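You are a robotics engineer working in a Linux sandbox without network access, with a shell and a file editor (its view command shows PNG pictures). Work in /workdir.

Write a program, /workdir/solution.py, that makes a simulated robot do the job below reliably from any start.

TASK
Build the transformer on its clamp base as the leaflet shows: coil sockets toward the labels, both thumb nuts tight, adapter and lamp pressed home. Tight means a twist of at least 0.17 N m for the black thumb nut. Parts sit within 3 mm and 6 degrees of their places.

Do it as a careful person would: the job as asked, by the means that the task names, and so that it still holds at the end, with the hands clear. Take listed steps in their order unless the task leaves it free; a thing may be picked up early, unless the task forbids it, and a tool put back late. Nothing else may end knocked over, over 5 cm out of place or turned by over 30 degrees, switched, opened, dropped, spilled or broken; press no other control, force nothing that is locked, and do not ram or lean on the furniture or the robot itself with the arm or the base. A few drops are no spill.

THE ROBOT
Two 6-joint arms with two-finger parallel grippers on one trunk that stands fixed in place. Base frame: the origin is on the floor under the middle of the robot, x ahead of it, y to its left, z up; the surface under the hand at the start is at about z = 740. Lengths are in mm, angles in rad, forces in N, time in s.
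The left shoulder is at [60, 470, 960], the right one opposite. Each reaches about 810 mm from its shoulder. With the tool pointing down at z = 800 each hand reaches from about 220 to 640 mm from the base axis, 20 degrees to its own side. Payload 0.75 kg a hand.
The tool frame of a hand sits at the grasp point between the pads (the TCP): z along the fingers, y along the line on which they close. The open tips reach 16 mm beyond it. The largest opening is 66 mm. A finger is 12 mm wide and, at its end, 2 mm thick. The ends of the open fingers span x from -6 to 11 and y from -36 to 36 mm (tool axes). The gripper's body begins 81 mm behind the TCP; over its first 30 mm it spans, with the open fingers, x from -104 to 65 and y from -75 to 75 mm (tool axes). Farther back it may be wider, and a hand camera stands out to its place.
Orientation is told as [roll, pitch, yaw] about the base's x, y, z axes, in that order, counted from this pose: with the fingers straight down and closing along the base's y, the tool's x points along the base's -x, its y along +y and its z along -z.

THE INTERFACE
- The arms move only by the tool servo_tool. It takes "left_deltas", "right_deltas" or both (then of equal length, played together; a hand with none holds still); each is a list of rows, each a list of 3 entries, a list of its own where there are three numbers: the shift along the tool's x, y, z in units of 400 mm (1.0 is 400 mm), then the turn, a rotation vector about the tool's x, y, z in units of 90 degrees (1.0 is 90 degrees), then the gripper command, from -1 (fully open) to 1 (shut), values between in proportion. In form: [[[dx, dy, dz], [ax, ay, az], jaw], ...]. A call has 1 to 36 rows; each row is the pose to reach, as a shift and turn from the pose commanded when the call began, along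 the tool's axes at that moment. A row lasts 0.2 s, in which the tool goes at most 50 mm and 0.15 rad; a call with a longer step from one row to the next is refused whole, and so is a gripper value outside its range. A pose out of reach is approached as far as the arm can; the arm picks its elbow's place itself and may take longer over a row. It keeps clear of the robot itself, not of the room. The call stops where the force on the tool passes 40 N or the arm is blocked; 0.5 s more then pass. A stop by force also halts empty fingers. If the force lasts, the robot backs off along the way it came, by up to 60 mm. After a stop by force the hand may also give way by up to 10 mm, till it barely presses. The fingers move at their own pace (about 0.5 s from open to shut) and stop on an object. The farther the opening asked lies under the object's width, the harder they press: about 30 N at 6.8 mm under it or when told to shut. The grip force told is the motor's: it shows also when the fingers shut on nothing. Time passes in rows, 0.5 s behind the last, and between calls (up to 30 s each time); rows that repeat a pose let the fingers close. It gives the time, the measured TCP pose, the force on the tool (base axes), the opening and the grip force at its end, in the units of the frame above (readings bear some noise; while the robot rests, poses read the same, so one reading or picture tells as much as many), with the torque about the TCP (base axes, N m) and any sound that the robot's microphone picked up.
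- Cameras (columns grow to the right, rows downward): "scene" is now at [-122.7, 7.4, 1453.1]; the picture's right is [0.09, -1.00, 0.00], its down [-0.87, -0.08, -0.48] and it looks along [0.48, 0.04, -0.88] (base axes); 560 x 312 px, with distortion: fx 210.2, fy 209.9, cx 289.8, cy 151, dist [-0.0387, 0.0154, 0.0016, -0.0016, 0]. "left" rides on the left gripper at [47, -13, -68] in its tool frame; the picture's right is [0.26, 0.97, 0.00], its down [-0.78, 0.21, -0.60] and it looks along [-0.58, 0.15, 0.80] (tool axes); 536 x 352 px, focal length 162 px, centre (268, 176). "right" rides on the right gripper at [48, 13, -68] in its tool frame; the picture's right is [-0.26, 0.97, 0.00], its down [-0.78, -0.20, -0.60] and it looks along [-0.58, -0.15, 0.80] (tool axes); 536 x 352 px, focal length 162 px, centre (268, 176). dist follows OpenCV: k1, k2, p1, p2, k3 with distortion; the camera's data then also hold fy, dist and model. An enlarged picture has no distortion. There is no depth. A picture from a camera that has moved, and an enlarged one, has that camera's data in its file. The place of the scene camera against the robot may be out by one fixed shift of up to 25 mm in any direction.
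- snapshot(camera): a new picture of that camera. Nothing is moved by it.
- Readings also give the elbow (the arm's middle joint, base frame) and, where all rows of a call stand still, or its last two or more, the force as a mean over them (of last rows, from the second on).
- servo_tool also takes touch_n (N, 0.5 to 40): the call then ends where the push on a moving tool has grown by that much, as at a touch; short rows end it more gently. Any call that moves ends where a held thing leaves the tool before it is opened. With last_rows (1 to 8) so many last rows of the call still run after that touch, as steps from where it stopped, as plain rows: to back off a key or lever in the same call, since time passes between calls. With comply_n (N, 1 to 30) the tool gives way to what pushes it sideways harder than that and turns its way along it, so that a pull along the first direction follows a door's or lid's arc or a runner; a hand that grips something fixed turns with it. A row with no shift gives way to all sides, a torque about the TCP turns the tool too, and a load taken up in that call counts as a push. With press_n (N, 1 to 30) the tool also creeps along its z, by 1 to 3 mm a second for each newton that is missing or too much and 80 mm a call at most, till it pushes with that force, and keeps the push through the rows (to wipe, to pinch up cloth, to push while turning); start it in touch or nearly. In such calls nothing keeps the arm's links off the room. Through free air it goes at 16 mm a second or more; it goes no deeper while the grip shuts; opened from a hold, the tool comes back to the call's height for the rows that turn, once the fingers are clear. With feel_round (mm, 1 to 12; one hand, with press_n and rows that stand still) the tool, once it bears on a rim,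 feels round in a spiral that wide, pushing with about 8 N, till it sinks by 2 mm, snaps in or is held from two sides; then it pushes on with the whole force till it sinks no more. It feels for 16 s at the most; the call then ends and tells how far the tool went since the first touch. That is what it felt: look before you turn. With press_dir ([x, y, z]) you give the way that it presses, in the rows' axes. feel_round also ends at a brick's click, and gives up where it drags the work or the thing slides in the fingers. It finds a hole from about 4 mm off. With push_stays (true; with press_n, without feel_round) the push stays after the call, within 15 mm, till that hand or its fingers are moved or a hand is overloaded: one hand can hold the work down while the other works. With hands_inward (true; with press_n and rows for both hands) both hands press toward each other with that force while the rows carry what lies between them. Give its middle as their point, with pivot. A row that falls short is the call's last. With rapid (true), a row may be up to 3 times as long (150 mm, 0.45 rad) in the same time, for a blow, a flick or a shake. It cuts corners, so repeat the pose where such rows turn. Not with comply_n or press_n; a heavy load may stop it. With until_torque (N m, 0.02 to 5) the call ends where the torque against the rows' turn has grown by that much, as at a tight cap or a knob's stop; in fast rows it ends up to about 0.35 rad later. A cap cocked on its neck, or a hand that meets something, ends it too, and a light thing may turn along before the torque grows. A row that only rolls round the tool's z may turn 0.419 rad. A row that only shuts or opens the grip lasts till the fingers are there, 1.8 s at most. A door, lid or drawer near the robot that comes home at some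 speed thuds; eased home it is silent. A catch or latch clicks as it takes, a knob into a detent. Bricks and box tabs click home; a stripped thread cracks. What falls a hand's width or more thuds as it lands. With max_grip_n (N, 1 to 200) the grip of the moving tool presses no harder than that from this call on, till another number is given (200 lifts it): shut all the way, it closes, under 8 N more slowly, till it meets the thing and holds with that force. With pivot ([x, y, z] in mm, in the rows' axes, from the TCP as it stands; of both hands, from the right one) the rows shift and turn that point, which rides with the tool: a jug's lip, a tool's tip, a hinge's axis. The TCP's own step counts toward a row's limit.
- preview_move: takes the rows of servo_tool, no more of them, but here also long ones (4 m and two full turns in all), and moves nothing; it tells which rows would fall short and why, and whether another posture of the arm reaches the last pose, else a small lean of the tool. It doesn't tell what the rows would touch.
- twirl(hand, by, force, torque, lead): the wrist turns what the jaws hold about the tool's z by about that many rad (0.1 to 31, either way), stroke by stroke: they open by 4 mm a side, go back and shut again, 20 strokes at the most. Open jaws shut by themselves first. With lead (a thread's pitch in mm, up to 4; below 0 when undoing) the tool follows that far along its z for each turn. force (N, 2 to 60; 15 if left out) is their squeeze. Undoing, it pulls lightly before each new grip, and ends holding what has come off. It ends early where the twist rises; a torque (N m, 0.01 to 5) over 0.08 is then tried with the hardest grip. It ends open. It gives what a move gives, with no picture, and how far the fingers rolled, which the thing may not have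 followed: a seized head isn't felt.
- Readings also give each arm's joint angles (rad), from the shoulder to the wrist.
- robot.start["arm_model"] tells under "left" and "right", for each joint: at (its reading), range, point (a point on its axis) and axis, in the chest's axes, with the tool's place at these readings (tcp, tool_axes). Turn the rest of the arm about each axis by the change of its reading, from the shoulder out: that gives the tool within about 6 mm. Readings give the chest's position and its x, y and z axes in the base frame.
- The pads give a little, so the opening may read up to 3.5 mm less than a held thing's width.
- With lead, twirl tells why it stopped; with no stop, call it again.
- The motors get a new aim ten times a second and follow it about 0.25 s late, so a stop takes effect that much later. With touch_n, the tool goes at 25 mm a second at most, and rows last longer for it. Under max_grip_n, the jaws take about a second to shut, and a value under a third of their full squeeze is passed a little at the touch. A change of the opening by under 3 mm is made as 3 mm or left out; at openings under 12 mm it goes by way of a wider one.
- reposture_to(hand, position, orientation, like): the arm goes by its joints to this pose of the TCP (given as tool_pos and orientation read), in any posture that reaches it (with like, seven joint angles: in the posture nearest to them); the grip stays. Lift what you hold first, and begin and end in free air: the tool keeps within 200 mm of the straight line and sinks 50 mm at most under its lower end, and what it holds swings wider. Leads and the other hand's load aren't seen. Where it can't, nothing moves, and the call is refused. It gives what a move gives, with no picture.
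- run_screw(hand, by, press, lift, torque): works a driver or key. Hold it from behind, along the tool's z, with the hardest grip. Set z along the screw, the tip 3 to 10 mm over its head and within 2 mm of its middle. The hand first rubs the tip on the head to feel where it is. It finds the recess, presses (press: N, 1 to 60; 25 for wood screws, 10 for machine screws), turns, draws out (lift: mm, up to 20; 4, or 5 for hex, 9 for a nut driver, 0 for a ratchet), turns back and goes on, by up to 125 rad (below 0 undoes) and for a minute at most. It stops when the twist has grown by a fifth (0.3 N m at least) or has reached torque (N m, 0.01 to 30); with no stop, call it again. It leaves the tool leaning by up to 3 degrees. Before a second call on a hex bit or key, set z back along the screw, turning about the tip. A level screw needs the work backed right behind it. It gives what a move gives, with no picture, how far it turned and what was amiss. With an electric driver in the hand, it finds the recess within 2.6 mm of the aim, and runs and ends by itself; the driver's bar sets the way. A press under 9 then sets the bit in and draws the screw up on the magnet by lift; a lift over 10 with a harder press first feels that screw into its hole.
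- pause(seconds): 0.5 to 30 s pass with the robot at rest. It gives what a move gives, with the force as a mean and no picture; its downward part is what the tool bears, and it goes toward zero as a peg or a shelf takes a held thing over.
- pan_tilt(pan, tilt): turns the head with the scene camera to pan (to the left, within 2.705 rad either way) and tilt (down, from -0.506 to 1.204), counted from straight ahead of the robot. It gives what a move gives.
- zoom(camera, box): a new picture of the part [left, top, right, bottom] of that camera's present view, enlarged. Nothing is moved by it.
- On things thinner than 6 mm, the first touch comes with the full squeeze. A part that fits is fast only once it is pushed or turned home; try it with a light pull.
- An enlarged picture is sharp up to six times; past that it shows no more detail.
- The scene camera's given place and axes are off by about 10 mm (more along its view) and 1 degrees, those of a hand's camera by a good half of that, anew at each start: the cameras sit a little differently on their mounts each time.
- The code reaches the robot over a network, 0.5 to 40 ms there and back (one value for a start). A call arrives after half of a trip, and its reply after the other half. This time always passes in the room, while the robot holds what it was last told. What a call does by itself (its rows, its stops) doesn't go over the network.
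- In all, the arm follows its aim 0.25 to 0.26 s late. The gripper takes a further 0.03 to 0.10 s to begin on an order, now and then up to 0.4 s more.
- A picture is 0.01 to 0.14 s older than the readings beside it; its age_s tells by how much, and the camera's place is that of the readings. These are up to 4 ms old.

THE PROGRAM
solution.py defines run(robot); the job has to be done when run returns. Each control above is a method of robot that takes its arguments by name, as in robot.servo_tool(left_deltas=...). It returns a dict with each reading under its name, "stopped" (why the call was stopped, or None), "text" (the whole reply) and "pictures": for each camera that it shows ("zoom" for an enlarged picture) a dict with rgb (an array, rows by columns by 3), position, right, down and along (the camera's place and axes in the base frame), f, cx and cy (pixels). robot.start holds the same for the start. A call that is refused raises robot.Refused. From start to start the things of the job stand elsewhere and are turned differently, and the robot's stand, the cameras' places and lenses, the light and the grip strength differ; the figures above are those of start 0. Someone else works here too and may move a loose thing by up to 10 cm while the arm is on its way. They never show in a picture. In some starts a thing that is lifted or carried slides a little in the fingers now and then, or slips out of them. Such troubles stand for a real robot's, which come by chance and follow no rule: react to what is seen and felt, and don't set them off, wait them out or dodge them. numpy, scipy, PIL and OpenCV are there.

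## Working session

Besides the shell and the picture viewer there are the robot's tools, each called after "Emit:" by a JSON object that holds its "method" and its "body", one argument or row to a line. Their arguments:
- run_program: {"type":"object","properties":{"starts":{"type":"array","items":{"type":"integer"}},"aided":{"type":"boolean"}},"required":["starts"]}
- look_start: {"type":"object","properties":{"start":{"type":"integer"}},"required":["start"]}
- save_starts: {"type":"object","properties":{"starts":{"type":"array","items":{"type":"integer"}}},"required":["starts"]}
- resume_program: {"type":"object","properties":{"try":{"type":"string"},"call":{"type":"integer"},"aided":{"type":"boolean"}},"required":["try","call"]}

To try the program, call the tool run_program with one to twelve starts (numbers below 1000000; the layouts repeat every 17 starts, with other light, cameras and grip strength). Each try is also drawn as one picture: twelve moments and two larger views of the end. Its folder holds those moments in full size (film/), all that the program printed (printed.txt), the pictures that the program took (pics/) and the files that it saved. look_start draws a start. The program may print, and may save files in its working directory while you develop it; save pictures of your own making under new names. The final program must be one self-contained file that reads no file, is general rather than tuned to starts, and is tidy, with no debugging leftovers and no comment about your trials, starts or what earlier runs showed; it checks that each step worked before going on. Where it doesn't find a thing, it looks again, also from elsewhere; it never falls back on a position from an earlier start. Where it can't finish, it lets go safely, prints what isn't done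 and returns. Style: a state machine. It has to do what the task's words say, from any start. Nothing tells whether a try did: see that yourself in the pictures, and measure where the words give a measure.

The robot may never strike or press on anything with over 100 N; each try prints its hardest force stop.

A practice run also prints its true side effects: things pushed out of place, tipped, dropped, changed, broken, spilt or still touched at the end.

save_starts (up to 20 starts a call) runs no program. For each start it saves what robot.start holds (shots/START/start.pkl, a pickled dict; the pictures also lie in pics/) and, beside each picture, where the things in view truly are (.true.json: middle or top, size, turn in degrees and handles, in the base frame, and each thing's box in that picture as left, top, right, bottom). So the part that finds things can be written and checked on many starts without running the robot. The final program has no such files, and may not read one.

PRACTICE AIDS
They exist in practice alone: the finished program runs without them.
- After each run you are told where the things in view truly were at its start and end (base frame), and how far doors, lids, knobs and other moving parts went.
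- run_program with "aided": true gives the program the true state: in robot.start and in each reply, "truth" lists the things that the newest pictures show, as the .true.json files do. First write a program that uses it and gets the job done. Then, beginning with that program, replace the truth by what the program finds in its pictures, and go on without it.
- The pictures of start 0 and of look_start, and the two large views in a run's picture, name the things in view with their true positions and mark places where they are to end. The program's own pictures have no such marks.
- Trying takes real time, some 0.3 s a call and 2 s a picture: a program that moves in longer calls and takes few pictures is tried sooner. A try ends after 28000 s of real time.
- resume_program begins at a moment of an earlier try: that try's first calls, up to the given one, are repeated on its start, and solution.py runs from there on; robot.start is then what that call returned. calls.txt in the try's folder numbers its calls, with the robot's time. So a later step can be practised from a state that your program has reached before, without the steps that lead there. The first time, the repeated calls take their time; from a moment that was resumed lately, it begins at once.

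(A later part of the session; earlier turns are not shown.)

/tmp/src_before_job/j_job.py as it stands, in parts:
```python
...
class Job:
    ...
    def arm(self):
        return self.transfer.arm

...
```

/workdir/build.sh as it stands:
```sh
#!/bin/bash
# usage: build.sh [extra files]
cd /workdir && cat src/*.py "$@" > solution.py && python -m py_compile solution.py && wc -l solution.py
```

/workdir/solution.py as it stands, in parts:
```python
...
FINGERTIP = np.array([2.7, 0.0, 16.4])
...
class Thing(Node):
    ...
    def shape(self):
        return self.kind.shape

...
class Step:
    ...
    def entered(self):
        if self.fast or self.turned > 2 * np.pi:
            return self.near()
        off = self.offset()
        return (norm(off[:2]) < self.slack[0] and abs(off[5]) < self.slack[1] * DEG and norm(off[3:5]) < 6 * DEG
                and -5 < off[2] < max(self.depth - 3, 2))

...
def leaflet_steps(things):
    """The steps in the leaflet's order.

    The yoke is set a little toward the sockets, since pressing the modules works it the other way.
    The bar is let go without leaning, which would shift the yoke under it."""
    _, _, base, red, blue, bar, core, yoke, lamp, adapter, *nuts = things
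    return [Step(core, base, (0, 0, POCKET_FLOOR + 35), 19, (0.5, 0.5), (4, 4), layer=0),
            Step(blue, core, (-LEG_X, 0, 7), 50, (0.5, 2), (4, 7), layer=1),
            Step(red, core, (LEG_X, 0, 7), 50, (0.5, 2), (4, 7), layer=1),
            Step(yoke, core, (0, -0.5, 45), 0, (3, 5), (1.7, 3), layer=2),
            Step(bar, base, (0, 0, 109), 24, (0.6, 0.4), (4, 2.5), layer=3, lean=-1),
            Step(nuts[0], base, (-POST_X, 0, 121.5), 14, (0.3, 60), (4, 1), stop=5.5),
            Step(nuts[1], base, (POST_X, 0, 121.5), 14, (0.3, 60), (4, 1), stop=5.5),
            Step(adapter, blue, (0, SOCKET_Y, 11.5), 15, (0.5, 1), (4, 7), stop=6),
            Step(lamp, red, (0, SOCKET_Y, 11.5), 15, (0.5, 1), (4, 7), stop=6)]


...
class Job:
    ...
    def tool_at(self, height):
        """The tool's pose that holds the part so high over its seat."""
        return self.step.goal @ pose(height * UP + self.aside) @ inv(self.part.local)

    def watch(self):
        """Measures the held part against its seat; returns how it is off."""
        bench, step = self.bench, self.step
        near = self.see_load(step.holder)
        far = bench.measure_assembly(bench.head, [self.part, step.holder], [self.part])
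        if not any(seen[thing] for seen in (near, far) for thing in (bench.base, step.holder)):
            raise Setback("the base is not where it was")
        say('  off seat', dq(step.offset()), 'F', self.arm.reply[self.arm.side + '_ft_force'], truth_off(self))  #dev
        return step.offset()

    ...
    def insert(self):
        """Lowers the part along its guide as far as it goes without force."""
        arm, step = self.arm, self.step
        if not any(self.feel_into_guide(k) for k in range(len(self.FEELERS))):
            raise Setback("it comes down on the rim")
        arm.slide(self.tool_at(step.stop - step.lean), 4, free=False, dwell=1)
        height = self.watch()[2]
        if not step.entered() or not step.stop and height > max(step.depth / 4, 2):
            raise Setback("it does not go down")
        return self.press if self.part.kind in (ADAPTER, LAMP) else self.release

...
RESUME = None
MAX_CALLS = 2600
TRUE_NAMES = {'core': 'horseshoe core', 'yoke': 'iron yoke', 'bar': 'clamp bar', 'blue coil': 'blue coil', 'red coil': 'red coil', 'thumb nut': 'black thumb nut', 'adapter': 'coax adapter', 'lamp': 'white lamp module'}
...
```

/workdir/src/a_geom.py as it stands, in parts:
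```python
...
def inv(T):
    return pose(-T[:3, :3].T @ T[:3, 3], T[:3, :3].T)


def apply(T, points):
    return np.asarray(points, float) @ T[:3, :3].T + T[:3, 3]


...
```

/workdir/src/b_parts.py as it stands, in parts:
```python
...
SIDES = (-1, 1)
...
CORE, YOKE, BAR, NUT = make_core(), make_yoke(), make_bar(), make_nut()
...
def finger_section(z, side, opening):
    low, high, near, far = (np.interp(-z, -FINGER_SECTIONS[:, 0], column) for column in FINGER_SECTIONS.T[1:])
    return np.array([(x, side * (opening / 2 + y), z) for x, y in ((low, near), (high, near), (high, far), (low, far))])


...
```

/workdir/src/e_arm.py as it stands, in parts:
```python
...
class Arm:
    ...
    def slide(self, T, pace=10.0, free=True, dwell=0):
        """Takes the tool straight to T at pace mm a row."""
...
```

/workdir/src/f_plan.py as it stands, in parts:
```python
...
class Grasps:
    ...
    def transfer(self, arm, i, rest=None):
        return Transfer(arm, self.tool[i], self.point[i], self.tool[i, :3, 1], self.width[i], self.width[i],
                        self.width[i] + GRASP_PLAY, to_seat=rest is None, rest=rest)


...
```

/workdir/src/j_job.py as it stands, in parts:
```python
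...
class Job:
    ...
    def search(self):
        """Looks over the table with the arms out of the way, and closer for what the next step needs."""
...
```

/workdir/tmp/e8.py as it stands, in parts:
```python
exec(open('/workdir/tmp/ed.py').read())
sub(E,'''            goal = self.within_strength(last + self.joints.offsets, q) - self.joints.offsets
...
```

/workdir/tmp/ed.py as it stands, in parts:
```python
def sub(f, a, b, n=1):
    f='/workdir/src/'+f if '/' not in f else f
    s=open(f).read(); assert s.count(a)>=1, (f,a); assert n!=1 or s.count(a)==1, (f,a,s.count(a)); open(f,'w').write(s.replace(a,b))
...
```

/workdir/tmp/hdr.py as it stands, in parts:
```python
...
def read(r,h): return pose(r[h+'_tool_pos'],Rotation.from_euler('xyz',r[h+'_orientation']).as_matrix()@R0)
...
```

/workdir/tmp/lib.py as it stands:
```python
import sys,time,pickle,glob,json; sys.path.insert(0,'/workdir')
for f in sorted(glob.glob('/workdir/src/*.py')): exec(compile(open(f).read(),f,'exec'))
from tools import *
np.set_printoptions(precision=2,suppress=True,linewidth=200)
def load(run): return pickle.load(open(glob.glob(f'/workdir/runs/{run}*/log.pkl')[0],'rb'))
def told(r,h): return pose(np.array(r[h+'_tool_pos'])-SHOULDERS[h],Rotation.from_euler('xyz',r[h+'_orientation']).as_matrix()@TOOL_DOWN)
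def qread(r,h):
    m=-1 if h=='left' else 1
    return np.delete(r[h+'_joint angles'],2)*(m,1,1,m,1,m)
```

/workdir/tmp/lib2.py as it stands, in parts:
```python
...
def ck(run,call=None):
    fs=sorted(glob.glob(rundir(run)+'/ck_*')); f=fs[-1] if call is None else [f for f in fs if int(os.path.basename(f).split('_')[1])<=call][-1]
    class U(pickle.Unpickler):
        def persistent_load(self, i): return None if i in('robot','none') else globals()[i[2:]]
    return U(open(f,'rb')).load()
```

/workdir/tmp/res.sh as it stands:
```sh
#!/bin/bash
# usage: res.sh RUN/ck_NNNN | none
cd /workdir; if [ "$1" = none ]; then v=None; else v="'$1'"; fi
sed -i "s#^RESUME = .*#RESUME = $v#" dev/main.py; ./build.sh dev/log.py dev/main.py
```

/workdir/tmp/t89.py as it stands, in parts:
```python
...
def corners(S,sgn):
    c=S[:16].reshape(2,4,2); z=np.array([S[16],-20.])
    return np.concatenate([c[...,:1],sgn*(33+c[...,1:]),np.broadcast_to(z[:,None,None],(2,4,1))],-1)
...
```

```bash
cd /workdir; grep -n "^BAR\|^YOKE\|^CORE" -A7 src/b_parts.py | cut -c1-160 | head -40; cat > tmp/t96.py <<'EOF'
exec(open('/workdir/tmp/lib2.py').read())
import sys,re
num=lambda s:np.array(re.findall(r'-?\d+\.?\d*',s),float)
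for d in sorted(sum([glob.glob(f'/workdir/runs/{p}*') for p in sys.argv[1:]],[])):
    run=os.path.basename(d); L=open(d+'/trace.txt').read().split('\n'); log=load(run)
    part=None; y0=None; off=None; grasp=None; F=None
    for l in L:
        m=re.search(r'\] (\w+)(?: \w+)? (left|right) at .* grasp (\[.*?\])',l)
        if m: part=m.group(1); side=m.group(2); grasp=m.group(3)
        m=re.search(r'off seat (\[.*?\]) F (\[.*?\])',l)
        if m and part=='bar': off=num(m.group(1)); F=m.group(2); call=int(l[1:].split()[0])
        m=re.search(r'check yoke \S+ (\[.*?\])( bar)?',l)
        if m and not m.group(2): y0=num(m.group(1))
        if m and m.group(2) and off is not None:
            y1=num(m.group(1)); T={}; ys=[]
            for i,e in enumerate(log[:call+6]):
                for t in e[2].get('truth') or []: T[t['name']]=t
                if i in (call-3,call,call+5): ys.append(T['iron yoke']['centre'][0]-T['clamp base']['centre'][0])
            print(run[:3],run[9:],side[0],'yoke %4.1f -> %4.1f d %4.1f'%(y0[1],y1[1],y1[1]-y0[1]),np.array(ys).astype(int),'bar y %4.1f z %4.1f rx %4.1f'%tuple(off[[1,2,3]]),'g',num(grasp).round(0).astype(int)); break
EOF
python tmp/t96.py 059 060 061 062
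```

```text
133:CORE, YOKE, BAR, NUT = make_core(), make_yoke(), make_bar(), make_nut()
134-BLUE_COIL, RED_COIL, ADAPTER, LAMP = make_coil("blue"), make_coil("red"), make_adapter(), make_lamp()
135-HOLDER_SLOTS = [pose((x, 90, 31)) for x in (209, 261)]
136-STORAGE = {BAR: [pose((-195, 87, 15))], ADAPTER: HOLDER_SLOTS, LAMP: HOLDER_SLOTS}  # on the board
137-
138-
139-# ---------------------------------------------------------------------------
140-# The hand, in tool axes
059 135 l yoke  1.1 ->  0.7 d -0.4 [1 1 1] bar y  0.3 z  1.2 rx -0.2 g [ -8   0   7 174   0  47]
059 136 l yoke  0.6 -> -0.2 d -0.8 [0 0 0] bar y  0.5 z  1.0 rx -0.1 g [ -2   0  10 180   0 -12]
059 137 l yoke  0.7 -> -0.1 d -0.8 [0 0 0] bar y  0.2 z  1.6 rx -0.0 g [ -8   0   7 174   0  47]
059 138 l yoke  1.3 ->  0.5 d -0.8 [1 1 1] bar y  0.5 z  1.9 rx  0.2 g [ -2   0  10   0 150   0]
059 139 l yoke  0.2 -> -0.3 d -0.5 [0 0 0] bar y -0.7 z  1.7 rx -0.1 g [ -8   0   7 174   0  47]
059 140 l yoke -0.3 -> -0.5 d -0.2 [-1 -1 -1] bar y -1.2 z  1.7 rx  0.2 g [  2   0  10   0 172   0]
059 141 l yoke  1.3 ->  0.3 d -1.0 [1 1 1] bar y  0.3 z -0.1 rx -0.3 g [  3   0  10   0 180   0]
059 142 l yoke  0.4 -> -0.4 d -0.8 [0 0 0] bar y -0.4 z  0.2 rx  0.3 g [ -2   0  10 180   0 -12]
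059 143 l yoke  0.6 ->  0.2 d -0.4 [0 0 0] bar y  0.2 z  1.7 rx -0.4 g [  3   0  10   0 180   0]
059 144 l yoke  0.4 ->  0.0 d -0.4 [0 0 0] bar y -0.1 z  1.0 rx -0.0 g [  3   0  10   0 180   0]
059 145 l yoke  0.6 -> -0.4 d -1.0 [0 0 0] bar y  0.2 z  1.5 rx -0.0 g [ -3   0  10 180   0   0]
059 146 l yoke  0.2 -> -0.6 d -0.8 [0 0 0] bar y -0.4 z -0.2 rx -0.4 g [ -4   0   9 180   0  12]
060 147 l yoke -0.3 -> -0.7 d -0.4 [-1 -1 -1] bar y -0.3 z  1.7 rx -0.2 g [  3   0  10   0 180   0]
060 148 l yoke  1.4 ->  0.6 d -0.8 [0 0 0] bar y -0.2 z  0.4 rx -0.1 g [ -4   0   9 180   0  12]
060 149 l yoke  0.8 ->  0.1 d -0.7 [0 0 0] bar y -0.1 z  1.6 rx -0.0 g [  3   0  10   0 180   0]
060 151 l yoke  1.0 ->  0.6 d -0.4 [0 0 0] bar y -0.5 z  0.4 rx -0.2 g [  3   0  10   0 180   0]
060 152 l yoke  1.1 ->  0.4 d -0.7 [0 0 0] bar y -0.2 z -0.3 rx -0.0 g [  27    0    6    0 -142    0]
060 154 l yoke  0.2 -> -0.1 d -0.3 [0 0 0] bar y -0.0 z -0.6 rx -0.2 g [ -8   0   7 174   0  47]
060 155 l yoke  1.0 ->  0.6 d -0.4 [0 0 0] bar y  0.6 z  1.5 rx  0.0 g [ -8   0   7 174   0  47]
060 163 l yoke  0.5 ->  0.1 d -0.4 [0 0 0] bar y  0.7 z  1.8 rx  0.3 g [  2   0  10   0 172   0]
060 169 l yoke  0.6 -> -0.5 d -1.1 [-1 -1 -2] bar y  0.3 z  3.6 rx  0.0 g [ -2   0  10   0 150   0]
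060 171 l yoke  1.1 ->  0.7 d -0.4 [0 0 0] bar y  0.2 z  2.4 rx -0.2 g [ -8   0   7 174   0  47]
060 172 l yoke  0.8 ->  0.2 d -0.6 [1 1 1] bar y -0.5 z  1.6 rx  0.0 g [ -2   0  10   0 150   0]
061 150 l yoke  0.7 ->  0.5 d -0.2 [0 0 0] bar y  0.4 z  2.0 rx  0.2 g [ -3   0  10   0 150   0]
061 153 l yoke  0.7 ->  0.0 d -0.7 [0 0 0] bar y -1.5 z  0.8 rx -0.0 g [  3   0  10   0 180   0]
061 156 l yoke  1.5 ->  0.9 d -0.6 [1 1 1] bar y  0.0 z  2.4 rx  0.3 g [ -3   0  10   0 150   0]
061 157 l yoke  1.1 ->  0.3 d -0.8 [-1 -1 -1] bar y  0.7 z  1.9 rx -0.0 g [  3   0  10   0 180   0]
061 158 l yoke  0.9 ->  0.5 d -0.4 [0 0 0] bar y -0.2 z  1.0 rx -0.0 g [ -1   0  10 180   0 -12]
061 159 l yoke  0.8 ->  0.3 d -0.5 [0 1 1] bar y  0.0 z  1.3 rx -0.3 g [  3   0  10   0 180   0]
061 160 l yoke  0.3 -> -0.2 d -0.5 [0 0 0] bar y -0.7 z  1.5 rx -0.1 g [  3   0  10   0 180   0]
061 161 l yoke  1.5 ->  0.6 d -0.9 [0 0 0] bar y  0.1 z  1.2 rx -0.3 g [  3   0  10   0 180   0]
061 162 l yoke  1.2 ->  0.4 d -0.8 [0 0 0] bar y  0.3 z  1.5 rx -0.2 g [  3   0  10   0 180   0]
061 164 l yoke  1.0 ->  0.2 d -0.8 [0 0 0] bar y -0.2 z  0.5 rx -0.2 g [   4    0   10    0 -172    0]
061 165 l yoke  0.8 ->  0.1 d -0.7 [0 0 0] bar y -0.1 z  1.6 rx  0.9 g [  3   0  10   0 180   0]
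061 168 l yoke  1.5 ->  0.9 d -0.6 [1 1 1] bar y -0.1 z  0.5 rx -0.3 g [  3   0  10   0 180   0]
062 166 l yoke -0.1 -> -1.6 d -1.5 [-1 -1 -2] bar y  0.5 z  2.5 rx  0.1 g [  1   0  10   0 172   0]
062 167 l yoke  0.9 ->  0.8 d -0.1 [1 1 1] bar y -0.1 z  1.1 rx -0.2 g [ -3   0  10   0 150   0]
062 170 l yoke -0.3 -> -1.5 d -1.2 [-1 -1 -3] bar y  0.2 z  2.9 rx -0.2 g [  1   0  10   0 172   0]
062 173 l yoke  1.0 ->  0.3 d -0.7 [0 0 0] bar y  0.2 z  1.6 rx -0.2 g [ -7   0   7 174   0  47]
062 174 l yoke -0.1 -> -0.8 d -0.7 [0 0 0] bar y  0.3 z  2.0 rx  0.2 g [  3   0  10   0 180   0]
062 175 l yoke  0.5 -> -0.8 d -1.3 [-1 -1 -2] bar y  0.4 z  2.0 rx -0.1 g [  3   0  10   0 180   0]
062 176 l yoke  0.9 ->  0.2 d -0.7 [0 0 0] bar y -0.5 z  0.6 rx  0.2 g [   4    0   10    0 -172    0]
062 177 l yoke  1.2 ->  0.3 d -0.9 [0 0 0] bar y  0.1 z  0.8 rx -0.0 g [ -3   0  10 180   0   0]
062 178 l yoke  0.1 -> -1.5 d -1.6 [-1 -1 -2] bar y -0.3 z  3.4 rx -0.0 g [  3   0  10   0 180   0]
062 179 l yoke  1.2 ->  0.8 d -0.4 [0 0 0] bar y  0.3 z  1.6 rx -0.1 g [  3   0  10   0 180   0]
062 180 l yoke  1.4 ->  0.9 d -0.5 [1 1 1] bar y  0.1 z  1.6 rx  0.0 g [ -4   0  10 180   0  12]
062 188 l yoke  0.4 -> -0.2 d -0.6 [0 0 0] bar y  0.3 z  3.1 rx  0.1 g [ -3   0  10   0 150   0]
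```

```bash
cd /workdir; grep -n "def make_bar" -A14 src/b_parts.py; grep -n "def make_yoke" -A8 src/b_parts.py; python - <<'EOF'
exec(open('/workdir/tmp/lib2.py').read())
for run,a,b in (('062_start170',316,330),('062_start178',312,324),('062_start166',276,289)):
    log=load(run); print(run)
    for i in range(a,b):
        n,k,r,_=log[i]; T={t['name']:t for t in r.get('truth') or []}
        if n=='servo_tool': print(i,n,len(k.get('left_deltas',[])),r['left_gripper_width'],r['left_ft_force'],r['left_tool_pos'],r.get('heard'),[(x[:4],T[x]['centre'],T[x]['tilt']) for x in ('iron yoke','clamp bar') if x in T])
EOF
ls runs/062_start170/fits | grep -E "^032[0-9].*jpg"
```

```text
77:def make_bar():
78-    marks = [(circle(side * POST_X, 0, 5 * face, 3.75, 16), face * UP, "steel", "white")
79-             for side in SIDES for face in SIDES]
80-    marks += [(rectangle((-92, 92), (-width, width), height * face) @ R.T, face * R[:, 2], "sheen", "steel")
81-              for R, width, height in ((LEVEL, 11, 5), (rot_x(90 * DEG), 5, 11)) for face in SIDES]
82-    grips = [((x, 0, 0), axis, width, abs(x) / 60)
83-             for x in (-36, -18, 0, 18, 36) for axis, width in ((Y_AXIS, 22), (Z_AXIS, 10))]
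84-    return Kind(Shape([box((-92, 92), (-11, 11), (-5, 5), "steel", 0.5)], marks), ["white"],
85-                [LEVEL, rot_x(90 * DEG)], BRICK_TURNS, grips, weight=1.1)
86-
87-
88-def make_coil(colour):
89-    bore = (10.75, 10.75)
90-    solids = frame((23, 23), bore, (18.8, 22), colour) + frame((23, 23), bore, (-22, -18.8), colour)
91-    solids += frame((21.4, 21.4), bore, (-18.8, 18.8), "copper")
70:def make_yoke():
71-    twins = [rot_x(k * 90 * DEG) @ twin for k in range(4) for twin in HALF_TURN]
72-    grips = [((x, 0, 0), axis, 20, 0) for x in (-24, -12, 0, 12, 24) for axis in (Y_AXIS, Z_AXIS)]
73-    return Kind(Shape([box((-45, 45), (-10, 10), (-10, 10), "iron", 0.5)]), ["iron"],
74-                [LEVEL, rot_y(90 * DEG)], twins, grips, weight=2.8)
75-
76-
77-def make_bar():
78-    marks = [(circle(side * POST_X, 0, 5 * face, 3.75, 16), face * UP, "steel", "white")
062_start170
318 servo_tool 3 21.2 [14.8, -14.9, -0.9] [447.0, 69.6, 883.3] None [('iron', [444.0, 69.0, 843.0], 0), ('clam', [446.0, 70.0, 877.0], 2)]
321 servo_tool 5 21.2 [4.2, -3.8, 8.9] [447.3, 69.6, 867.9] None [('iron', [444.0, 69.0, 843.0], 0), ('clam', [446.0, 70.0, 862.0], 2)]
324 servo_tool 3 28.4 [-6.2, 5.9, -3.0] [447.4, 69.4, 868.0] None [('iron', [442.0, 69.0, 843.0], 0), ('clam', [445.0, 70.0, 858.0], 0)]
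325 servo_tool 6 28.4 [-0.4, -0.3, -6.7] [448.6, 69.3, 903.3] None [('iron', [442.0, 69.0, 843.0], 0), ('clam', [445.0, 70.0, 858.0], 0)]
327 servo_tool 15 28.4 [6.9, -8.1, -1.8] [395.3, 89.9, 928.0] None [('iron', [442.0, 69.0, 843.0], 0), ('clam', [445.0, 70.0, 858.0], 0)]
328 servo_tool 3 66.0 [1.6, -3.9, 0.5] [395.3, 90.0, 928.1] None [('iron', [442.0, 69.0, 843.0], 0), ('clam', [445.0, 70.0, 858.0], 0)]
062_start178
312 servo_tool 3 21.2 [-0.5, -0.9, 4.1] [446.0, 73.2, 880.8] None [('iron', [444.0, 70.0, 843.0], 0), ('clam', [446.0, 69.0, 875.0], 1)]
315 servo_tool 5 21.2 [6.4, -8.7, 11.7] [446.1, 73.1, 868.1] None [('iron', [444.0, 70.0, 843.0], 0), ('clam', [446.0, 69.0, 862.0], 1)]
318 servo_tool 3 28.2 [-0.1, 1.7, -1.6] [446.4, 72.8, 868.3] None [('iron', [443.0, 70.0, 843.0], 0), ('clam', [445.0, 69.0, 858.0], 0)]
319 servo_tool 6 28.2 [0.9, -0.5, -5.7] [445.2, 72.9, 903.0] None [('iron', [443.0, 70.0, 843.0], 0), ('clam', [445.0, 69.0, 858.0], 0)]
321 servo_tool 21 28.2 [8.5, -9.8, -1.8] [388.6, 92.8, 930.7] None [('iron', [443.0, 70.0, 843.0], 0), ('clam', [445.0, 69.0, 858.0], 0)]
322 servo_tool 3 66.0 [2.3, -3.7, -0.5] [388.5, 92.8, 930.8] None [('iron', [443.0, 70.0, 843.0], 0), ('clam', [445.0, 69.0, 858.0], 0)]
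062_start166
277 servo_tool 3 21.3 [0.1, -0.6, 3.0] [445.3, 69.6, 882.3] None [('iron', [444.0, 69.0, 843.0], 0), ('clam', [445.0, 69.0, 873.0], 2)]
280 servo_tool 5 21.3 [6.2, -5.9, 9.4] [446.2, 70.3, 870.6] None [('iron', [444.0, 69.0, 843.0], 0), ('clam', [446.0, 70.0, 862.0], 2)]
283 servo_tool 3 28.1 [-7.1, 6.1, -3.3] [446.6, 70.3, 870.9] None [('iron', [443.0, 69.0, 843.0], 0), ('clam', [446.0, 70.0, 858.0], 0)]
284 servo_tool 6 28.1 [-1.0, 2.5, -6.8] [447.0, 71.1, 905.9] None [('iron', [443.0, 69.0, 843.0], 0), ('clam', [446.0, 70.0, 858.0], 0)]
286 servo_tool 15 28.1 [7.4, -11.1, 0.0] [370.9, 95.3, 941.0] None [('iron', [443.0, 69.0, 843.0], 0), ('clam', [446.0, 70.0, 858.0], 0)]
287 servo_tool 3 65.9 [0.9, 0.2, -2.3] [370.7, 94.8, 941.2] None [('iron', [443.0, 69.0, 843.0], 0), ('clam', [446.0, 70.0, 858.0], 0)]
0320_scene.jpg
0322_left.jpg
0323_scene.jpg
0326_left.jpg
0329_left.jpg
```

```bash
cd /workdir; grep -n "class Kind" -A26 src/b_parts.py; cat > tmp/t97.py <<'EOF'
exec(open('/workdir/tmp/lib2.py').read())
import sys,re
for d in sorted(sum([glob.glob(f'/workdir/runs/{p}*') for p in sys.argv[1:]],[])):
    run=os.path.basename(d)
    for f in sorted(glob.glob(d+'/ck_*_align.pkl')):
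        job=ck(run,int(os.path.basename(f).split('_')[1]))
        if job.part.kind is BAR:
            tips=np.vstack([finger_section(16.4,s,22) for s in SIDES])
            print(run[9:],'planned %.1f'%(-5-apply(job.transfer.grasp,tips)[:,2].min()),'real %.1f'%(-5-apply(inv(job.part.local),tips)[:,2].min()),end=' | ')
EOF
python tmp/t97.py 061 062
```

```text
18:class Kind:
19-    """A sort of thing.
20-
21-    colours: paints by which it is found.  rests: turns in which it can lie on a table.
22-    twins: turns that leave it the same.  grips: (point, closing axis, width, cost).
23-    poor_grips: those that serve only to move it."""
24-
25-    def __init__(self, shape, colours, rests=(LEVEL,), twins=(LEVEL,), grips=(), poor_grips=(), weight=0.0,
26-                 balance=(0, 0, 0)):
27-        self.shape, self.colours, self.rests, self.twins = shape, colours, rests, twins
28-        self.grips, self.poor_grips, self.weight, self.balance = grips, poor_grips, weight, np.array(balance, float)
29-        _, first = np.unique((shape.point / 4).round(), axis=0, return_index=True)
30-        boxes = [s.corners for s in shape.solids if not s.smooth]
31-        self.skin = np.vstack([shape.point[first]] + boxes)
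32-
33-
34-def make_board():
35-    solids = [box((-310, 310), (-135, 135), (-9, 0), "wood", 0.5), box((185, 285), (74, 106), (0, 20))]
36-    solids += [box((x - 3.5, x + 3.5), (63, 111), (0, 10)) for x in (-250, -140)]
37-    return Kind(Shape(solids, step=4), ["wood"])
38-
39-
40-def make_leaflet():
41-    tent = Solid([(x, y, z) for x in (-210, 210) for y, z in ((-134, 0), (134, 0), (0, 265))], "white")
42-    return Kind(Shape([tent], step=5), ["white"])
43-
44-
150 planned 3.0 real 3.3 | 153 planned 1.5 real 0.7 | 156 planned 3.0 real 1.9 | 157 planned 1.5 real 1.1 | 158 planned 2.1 real 4.1 | 159 planned 1.5 real 2.0 | 160 planned 1.5 real 0.9 | 161 planned 1.5 real 1.8 | 162 planned 1.5 real 1.6 | 164 planned 2.1 real 4.1 | 165 planned 1.5 real 2.9 | 168 planned 1.5 real 1.3 | 166 planned 2.1 real 2.5 | 167 planned 3.0 real 2.4 | 170 planned 2.1 real 2.6 | 173 planned 3.1 real 2.5 | 174 planned 1.5 real -0.4 | 175 planned 1.5 real 1.4 | 176 planned 2.1 real 2.4 | 177 planned 1.5 real 1.3 | 178 planned 1.5 real 1.0 | 179 planned 1.5 real 2.1 | 180 planned 2.1 real 0.3 | 188 planned 3.0 real 2.5 | 
```

```bash
cd /workdir; python - <<'EOF'
exec(open('/workdir/tmp/ed.py').read())
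sub(J,'''        arm.slide(self.tool_at(step.stop - step.lean), 4, free=False, dwell=1)
        height = self.watch()[2]
        if not step.entered() or not step.stop and height > max(step.depth / 4, 2):
''','''        lowest = max(step.stop - step.lean, self.overreach() + 1.5)
        arm.slide(self.tool_at(lowest), 4, free=False, dwell=1)
        height = self.watch()[2]
        if not step.entered() or not step.stop and height > max(step.depth / 4, 2, lowest + 3):
''')
sub(J,'''    def watch(self):
''','''    def overreach(self):
        """How far the fingertips stand out under the held part, where they would catch on what it comes to lie on."""
        tips = np.vstack([finger_section(FINGERTIP[2], side, self.arm.opening) for side in SIDES])
        return self.part.shape.corners[:, 2].min() - apply(inv(self.part.local), tips)[:, 2].min()

    def watch(self):
''')
sub(J,"(0, -0.5, 45)","(0, -0.9, 45)")
EOF
tmp/res.sh 062_start170/ck_0$(ls runs/062_start170 | grep align | sed -n 5p | cut -c5-7); grep -n "^RESUME" solution.py; ls runs/062_start170 | grep align | tr '\n' ' '; grep -n "== \|SETBACK" runs/062_start175/trace.txt | tail -8; grep -n "stop" runs/062_start175/calls.txt | head; python - <<'EOF'
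exec(open('/workdir/tmp/lib2.py').read())
log=load('062_start175')
for i,l in enumerate(log):
    if l[2].get('stopped'): print(i,l[2]['stopped'],l[2]['left_ft_force'],l[2]['right_ft_force'])
EOF
grep -n "def bear_down" -A32 src/e_arm.py
```

```text
2865 solution.py
2833:RESUME = '062_start170/ck_0302'
ck_0054_align.pkl ck_0131_align.pkl ck_0198_align.pkl ck_0248_align.pkl ck_0302_align.pkl ck_0349_align.pkl ck_0500_align.pkl ck_0704_align.pkl ck_0770_align.pkl 1742:[771 829s] == insert (1220)
1848:[786 839s] == press (1244)
1915:[800 848s] == release (1266)
1927:[804 852s] == check (1272)
1939:[808 860s] == choose (1279)
1940:[808 860s] == settle (1279)
1952:[815 878s] == finish (1297)
1953:[816 882s] == report (1299)
800 stopped in row 4 (right hand): the force on the tool passed its limit at 40 N (the readings are from after the stop); the commanded pose is now the measured one [2.1, 0.0, 2.1] [-6.4, -20.1, -0.9]
334:    def bear_down(self, force):
335-        """Leans straight down with a force on what stops the tool; returns whether the servo can aim so far."""
336-        sinking = np.linalg.solve(jacobian(self.goal), np.r_[-forward(self.goal)[2, :3], 0, 0, 0])
337-        self.push, self.way = -force * UP, np.tanh(sinking / 0.0004)
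338-        aim = self.aim_for(self.goal, self.way)
339-        preview = self.robot.preview_move(**{self.side + "_deltas": [self.row(self.aim, aim, self.jaw)]})
340-        if "fall short" in preview["text"]:
341-            return False
342-        self.note(self.send([aim] * 6))
343-        return True
344-
345-    def roll(self, angle):
346-        """Turns the last joint alone to an angle."""
347-        way = np.r_[self.way[:5], np.sign(angle - self.posture[5])]
348-        goal = np.r_[self.goal[:5], angle - self.joints.offsets[5]]
349-        aim = np.r_[self.aim[:5], self.aim_for(goal, way)[5]]
350-        read = self.send(np.linspace(self.aim, aim, int(abs(aim[5] - self.aim[5]) / 0.41) + 2)[1:])
351-        self.goal, self.way = goal, way
352-        self.note(np.clip(np.r_[self.joints.read[:5], goal[5]], read - self.ROUNDING, read + self.ROUNDING))
353-
354-    def squeeze(self, opening):
355-        """Opens or shuts the fingers and leaves the aim as it is."""
356-        read = self.send([self.aim] * 2, [opening] * 2)
357-        self.note(np.clip(self.joints.read, read - self.ROUNDING, read + self.ROUNDING))
358-
359-    def set_jaw(self, opening, **options):
360-        """Opens or shuts the fingers while the joints rest in the middle of their friction."""
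361-        self.way, self.goal = np.zeros(6), self.joints.read
362-        aim = self.aim_for(self.goal, self.way)
363-        opening = float(np.clip(opening, 0, FULL_OPENING))
364-        read = self.send([aim] * 3, [self.jaw, opening, opening], **options)
365-        self.note(np.clip(self.goal, read - self.ROUNDING, read + self.ROUNDING))
```

```bash
cd /workdir; sed -i 's/^MAX_CALLS = 2600/MAX_CALLS = 332/' solution.py; grep -n "^MAX_CALLS" solution.py
```

```text
2834:MAX_CALLS = 332
```

Emit:
{"method": "resume_program", "body": {
  "try": "062_start170",
  "call": 302,
  "aided": true
}}

```text
start 170: the program ran to its end; ended at 394 s after 30 calls; force stops 0; side effects: none; picture: runs/063_start170/film.png
truly, at the start (base frame, mm): horseshoe core middle [450.0, 265.0, 784.0], turned -90.0 degrees; iron yoke middle [334.0, 255.0, 759.0], turned 29.0 degrees; clamp bar middle [522.0, 265.0, 764.0], turned -90.0 degrees; blue coil middle [432.0, -180.0, 771.0], turned -90.0 degrees; red coil middle [437.0, -98.0, 771.0], turned 81.0 degrees; black thumb nut middle [324.0, -232.0, 756.0], turned 83.0 degrees; black thumb nut middle [345.0, -170.0, 756.0], turned 90.0 degrees; coax adapter middle [478.0, -247.0, 755.0], turned -67.0 degrees; white lamp module middle [302.0, -26.0, 757.0], turned 141.0 degrees; clamp base middle [445.0, 70.0, 813.0], turned -90.0 degrees; transformer kit board middle [435.0, 70.0, 754.0], turned -90.0 degrees
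truly, at the end (base frame, mm): horseshoe core middle [445.0, 70.0, 798.0], turned 90.0 degrees; iron yoke middle [443.0, 70.0, 843.0], turned -90.0 degrees; clamp bar middle [445.0, 70.0, 858.0], turned -90.0 degrees; blue coil middle [433.0, 104.0, 805.0], turned -89.0 degrees; red coil middle [433.0, 34.0, 805.0], turned -89.0 degrees; black thumb nut middle [324.0, -232.0, 756.0], turned 83.0 degrees; black thumb nut middle [345.0, -170.0, 756.0], turned 90.0 degrees; coax adapter middle [478.0, -247.0, 755.0], turned -67.0 degrees; white lamp module middle [302.0, -26.0, 757.0], turned 141.0 degrees; transformer kit board middle [435.0, 70.0, 754.0], turned -90.0 degrees; clamp base middle [445.0, 70.0, 813.0], turned -90.0 degrees; blue cloth middle [764.0, -225.0, 763.0], its own corners [[787.0, -183.0, 741.0], [835.0, -295.0, 746.0], [657.0, -260.0, 741.0], [706.0, -101.0, 747.0]], 20% lying open
```

```bash
cd /workdir; grep -E "off seat|released|check " runs/063_start170/trace.txt | cut -c1-170 | tail -5;  python - <<'EOF'
exec(open('/workdir/tmp/lib2.py').read())
log=load('063_start170')
for i in range(len(log)):
    n,k,r,_=log[i]; T={t['name']:t for t in r.get('truth') or []}
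    if n=='servo_tool': print(i,n,len(k.get('left_deltas',[])),r['left_gripper_width'],r['left_ft_force'],[(x[:4],T[x]['centre'],T[x]['tilt']) for x in ('iron yoke','clamp bar') if x in T])
EOF
```

```text
[320 375s]   off seat [-0.   0.1 16.1  0.1 -0.   0. ] F [16.4, -14.5, -1.7] T[ 0.  1. 17.] y0 t2
[323 377s]   off seat [-0.3 -0.6  3.7 -0.7  0.3 -0.1] F [-2.1, 3.2, 2.9] T[0. 0. 4.] y0 t3
[326 381s]   released [-0.3 -0.3  0.2 -0.4  0.5 -0.1] T[0. 0. 0.] y0 t0
[326 381s] == check (26)
[329 386s]   check yoke 0.75 [-0.5 -1.2  0.4  1.3 -0.4 -0.2] bar 0.74 [-0.5 -0.1 -0.7  1.3  0.  -0.1] T[0. 0. 0.] y0 t0
1 servo_tool 14 21.2 [1.8, -2.2, 4.6] [('iron', [443.0, 70.0, 843.0], 0), ('clam', [447.0, 71.0, 899.0], 1)]
4 servo_tool 3 21.2 [1.3, -0.8, 3.4] [('iron', [443.0, 70.0, 843.0], 0), ('clam', [445.0, 70.0, 891.0], 2)]
7 servo_tool 2 21.2 [-10.6, 9.1, -1.0] [('iron', [443.0, 70.0, 843.0], 0), ('clam', [446.0, 69.0, 887.0], 2)]
10 servo_tool 2 21.2 [-4.4, 2.2, 0.3] [('iron', [443.0, 70.0, 843.0], 0), ('clam', [446.0, 70.0, 884.0], 2)]
13 servo_tool 6 21.2 [1.8, -2.3, 3.3] [('iron', [443.0, 70.0, 843.0], 0), ('clam', [446.0, 71.0, 877.0], 2)]
16 servo_tool 3 21.2 [16.4, -14.5, -1.7] [('iron', [443.0, 70.0, 843.0], 0), ('clam', [446.0, 70.0, 875.0], 2)]
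19 servo_tool 4 21.2 [-2.1, 3.2, 2.9] [('iron', [443.0, 70.0, 843.0], 0), ('clam', [445.0, 70.0, 863.0], 3)]
22 servo_tool 3 28.2 [-3.2, 2.8, -3.1] [('iron', [443.0, 70.0, 843.0], 0), ('clam', [445.0, 70.0, 858.0], 0)]
23 servo_tool 6 28.2 [-0.7, 1.2, -6.2] [('iron', [443.0, 70.0, 843.0], 0), ('clam', [445.0, 70.0, 858.0], 0)]
25 servo_tool 15 28.2 [8.8, -10.1, -1.0] [('iron', [443.0, 70.0, 843.0], 0), ('clam', [445.0, 70.0, 858.0], 0)]
26 servo_tool 3 66.0 [0.5, -1.8, -2.3] [('iron', [443.0, 70.0, 843.0], 0), ('clam', [445.0, 70.0, 858.0], 0)]
28 servo_tool 24 66.0 [-7.4, 15.7, 3.4] [('iron', [443.0, 70.0, 843.0], 0), ('clam', [445.0, 70.0, 858.0], 0)]
29 servo_tool 3 66.0 [-4.8, 8.8, -1.3] [('iron', [443.0, 70.0, 843.0], 0), ('clam', [445.0, 70.0, 858.0], 0)]
```

```bash
cd /workdir && tmp/res.sh none && grep -n "RESUME\|MAX_CALLS" solution.py | head && cat final.sh && ls keep && wc -l src/*
```

```text
2865 solution.py
2833:RESUME = None
2834:MAX_CALLS = 2600
2851:        if RESUME:
2852:            job = restore(glob.glob('/workdir/runs/' + RESUME + '*')[0]); state = getattr(job, job.state)
2855:        while state and rb.calls < MAX_CALLS:
#!/bin/bash
cd /workdir && cat src/*.py | grep -v '#dev$' > solution.py && python -m py_compile solution.py && wc -l solution.py && grep -n 'say(\|say_fit\|truth' solution.py
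solution_048.py
solution_051.py
solution_059dev.py
src_048
src_051
src_059
src_060
src_061
   221 src/a_geom.py
   192 src/b_parts.py
   221 src/c_vision.py
   122 src/d_belief.py
   365 src/e_arm.py
   429 src/f_plan.py
    64 src/g_eyes.py
   200 src/h_search.py
   264 src/i_bench.py
   689 src/j_job.py
  2767 total
```

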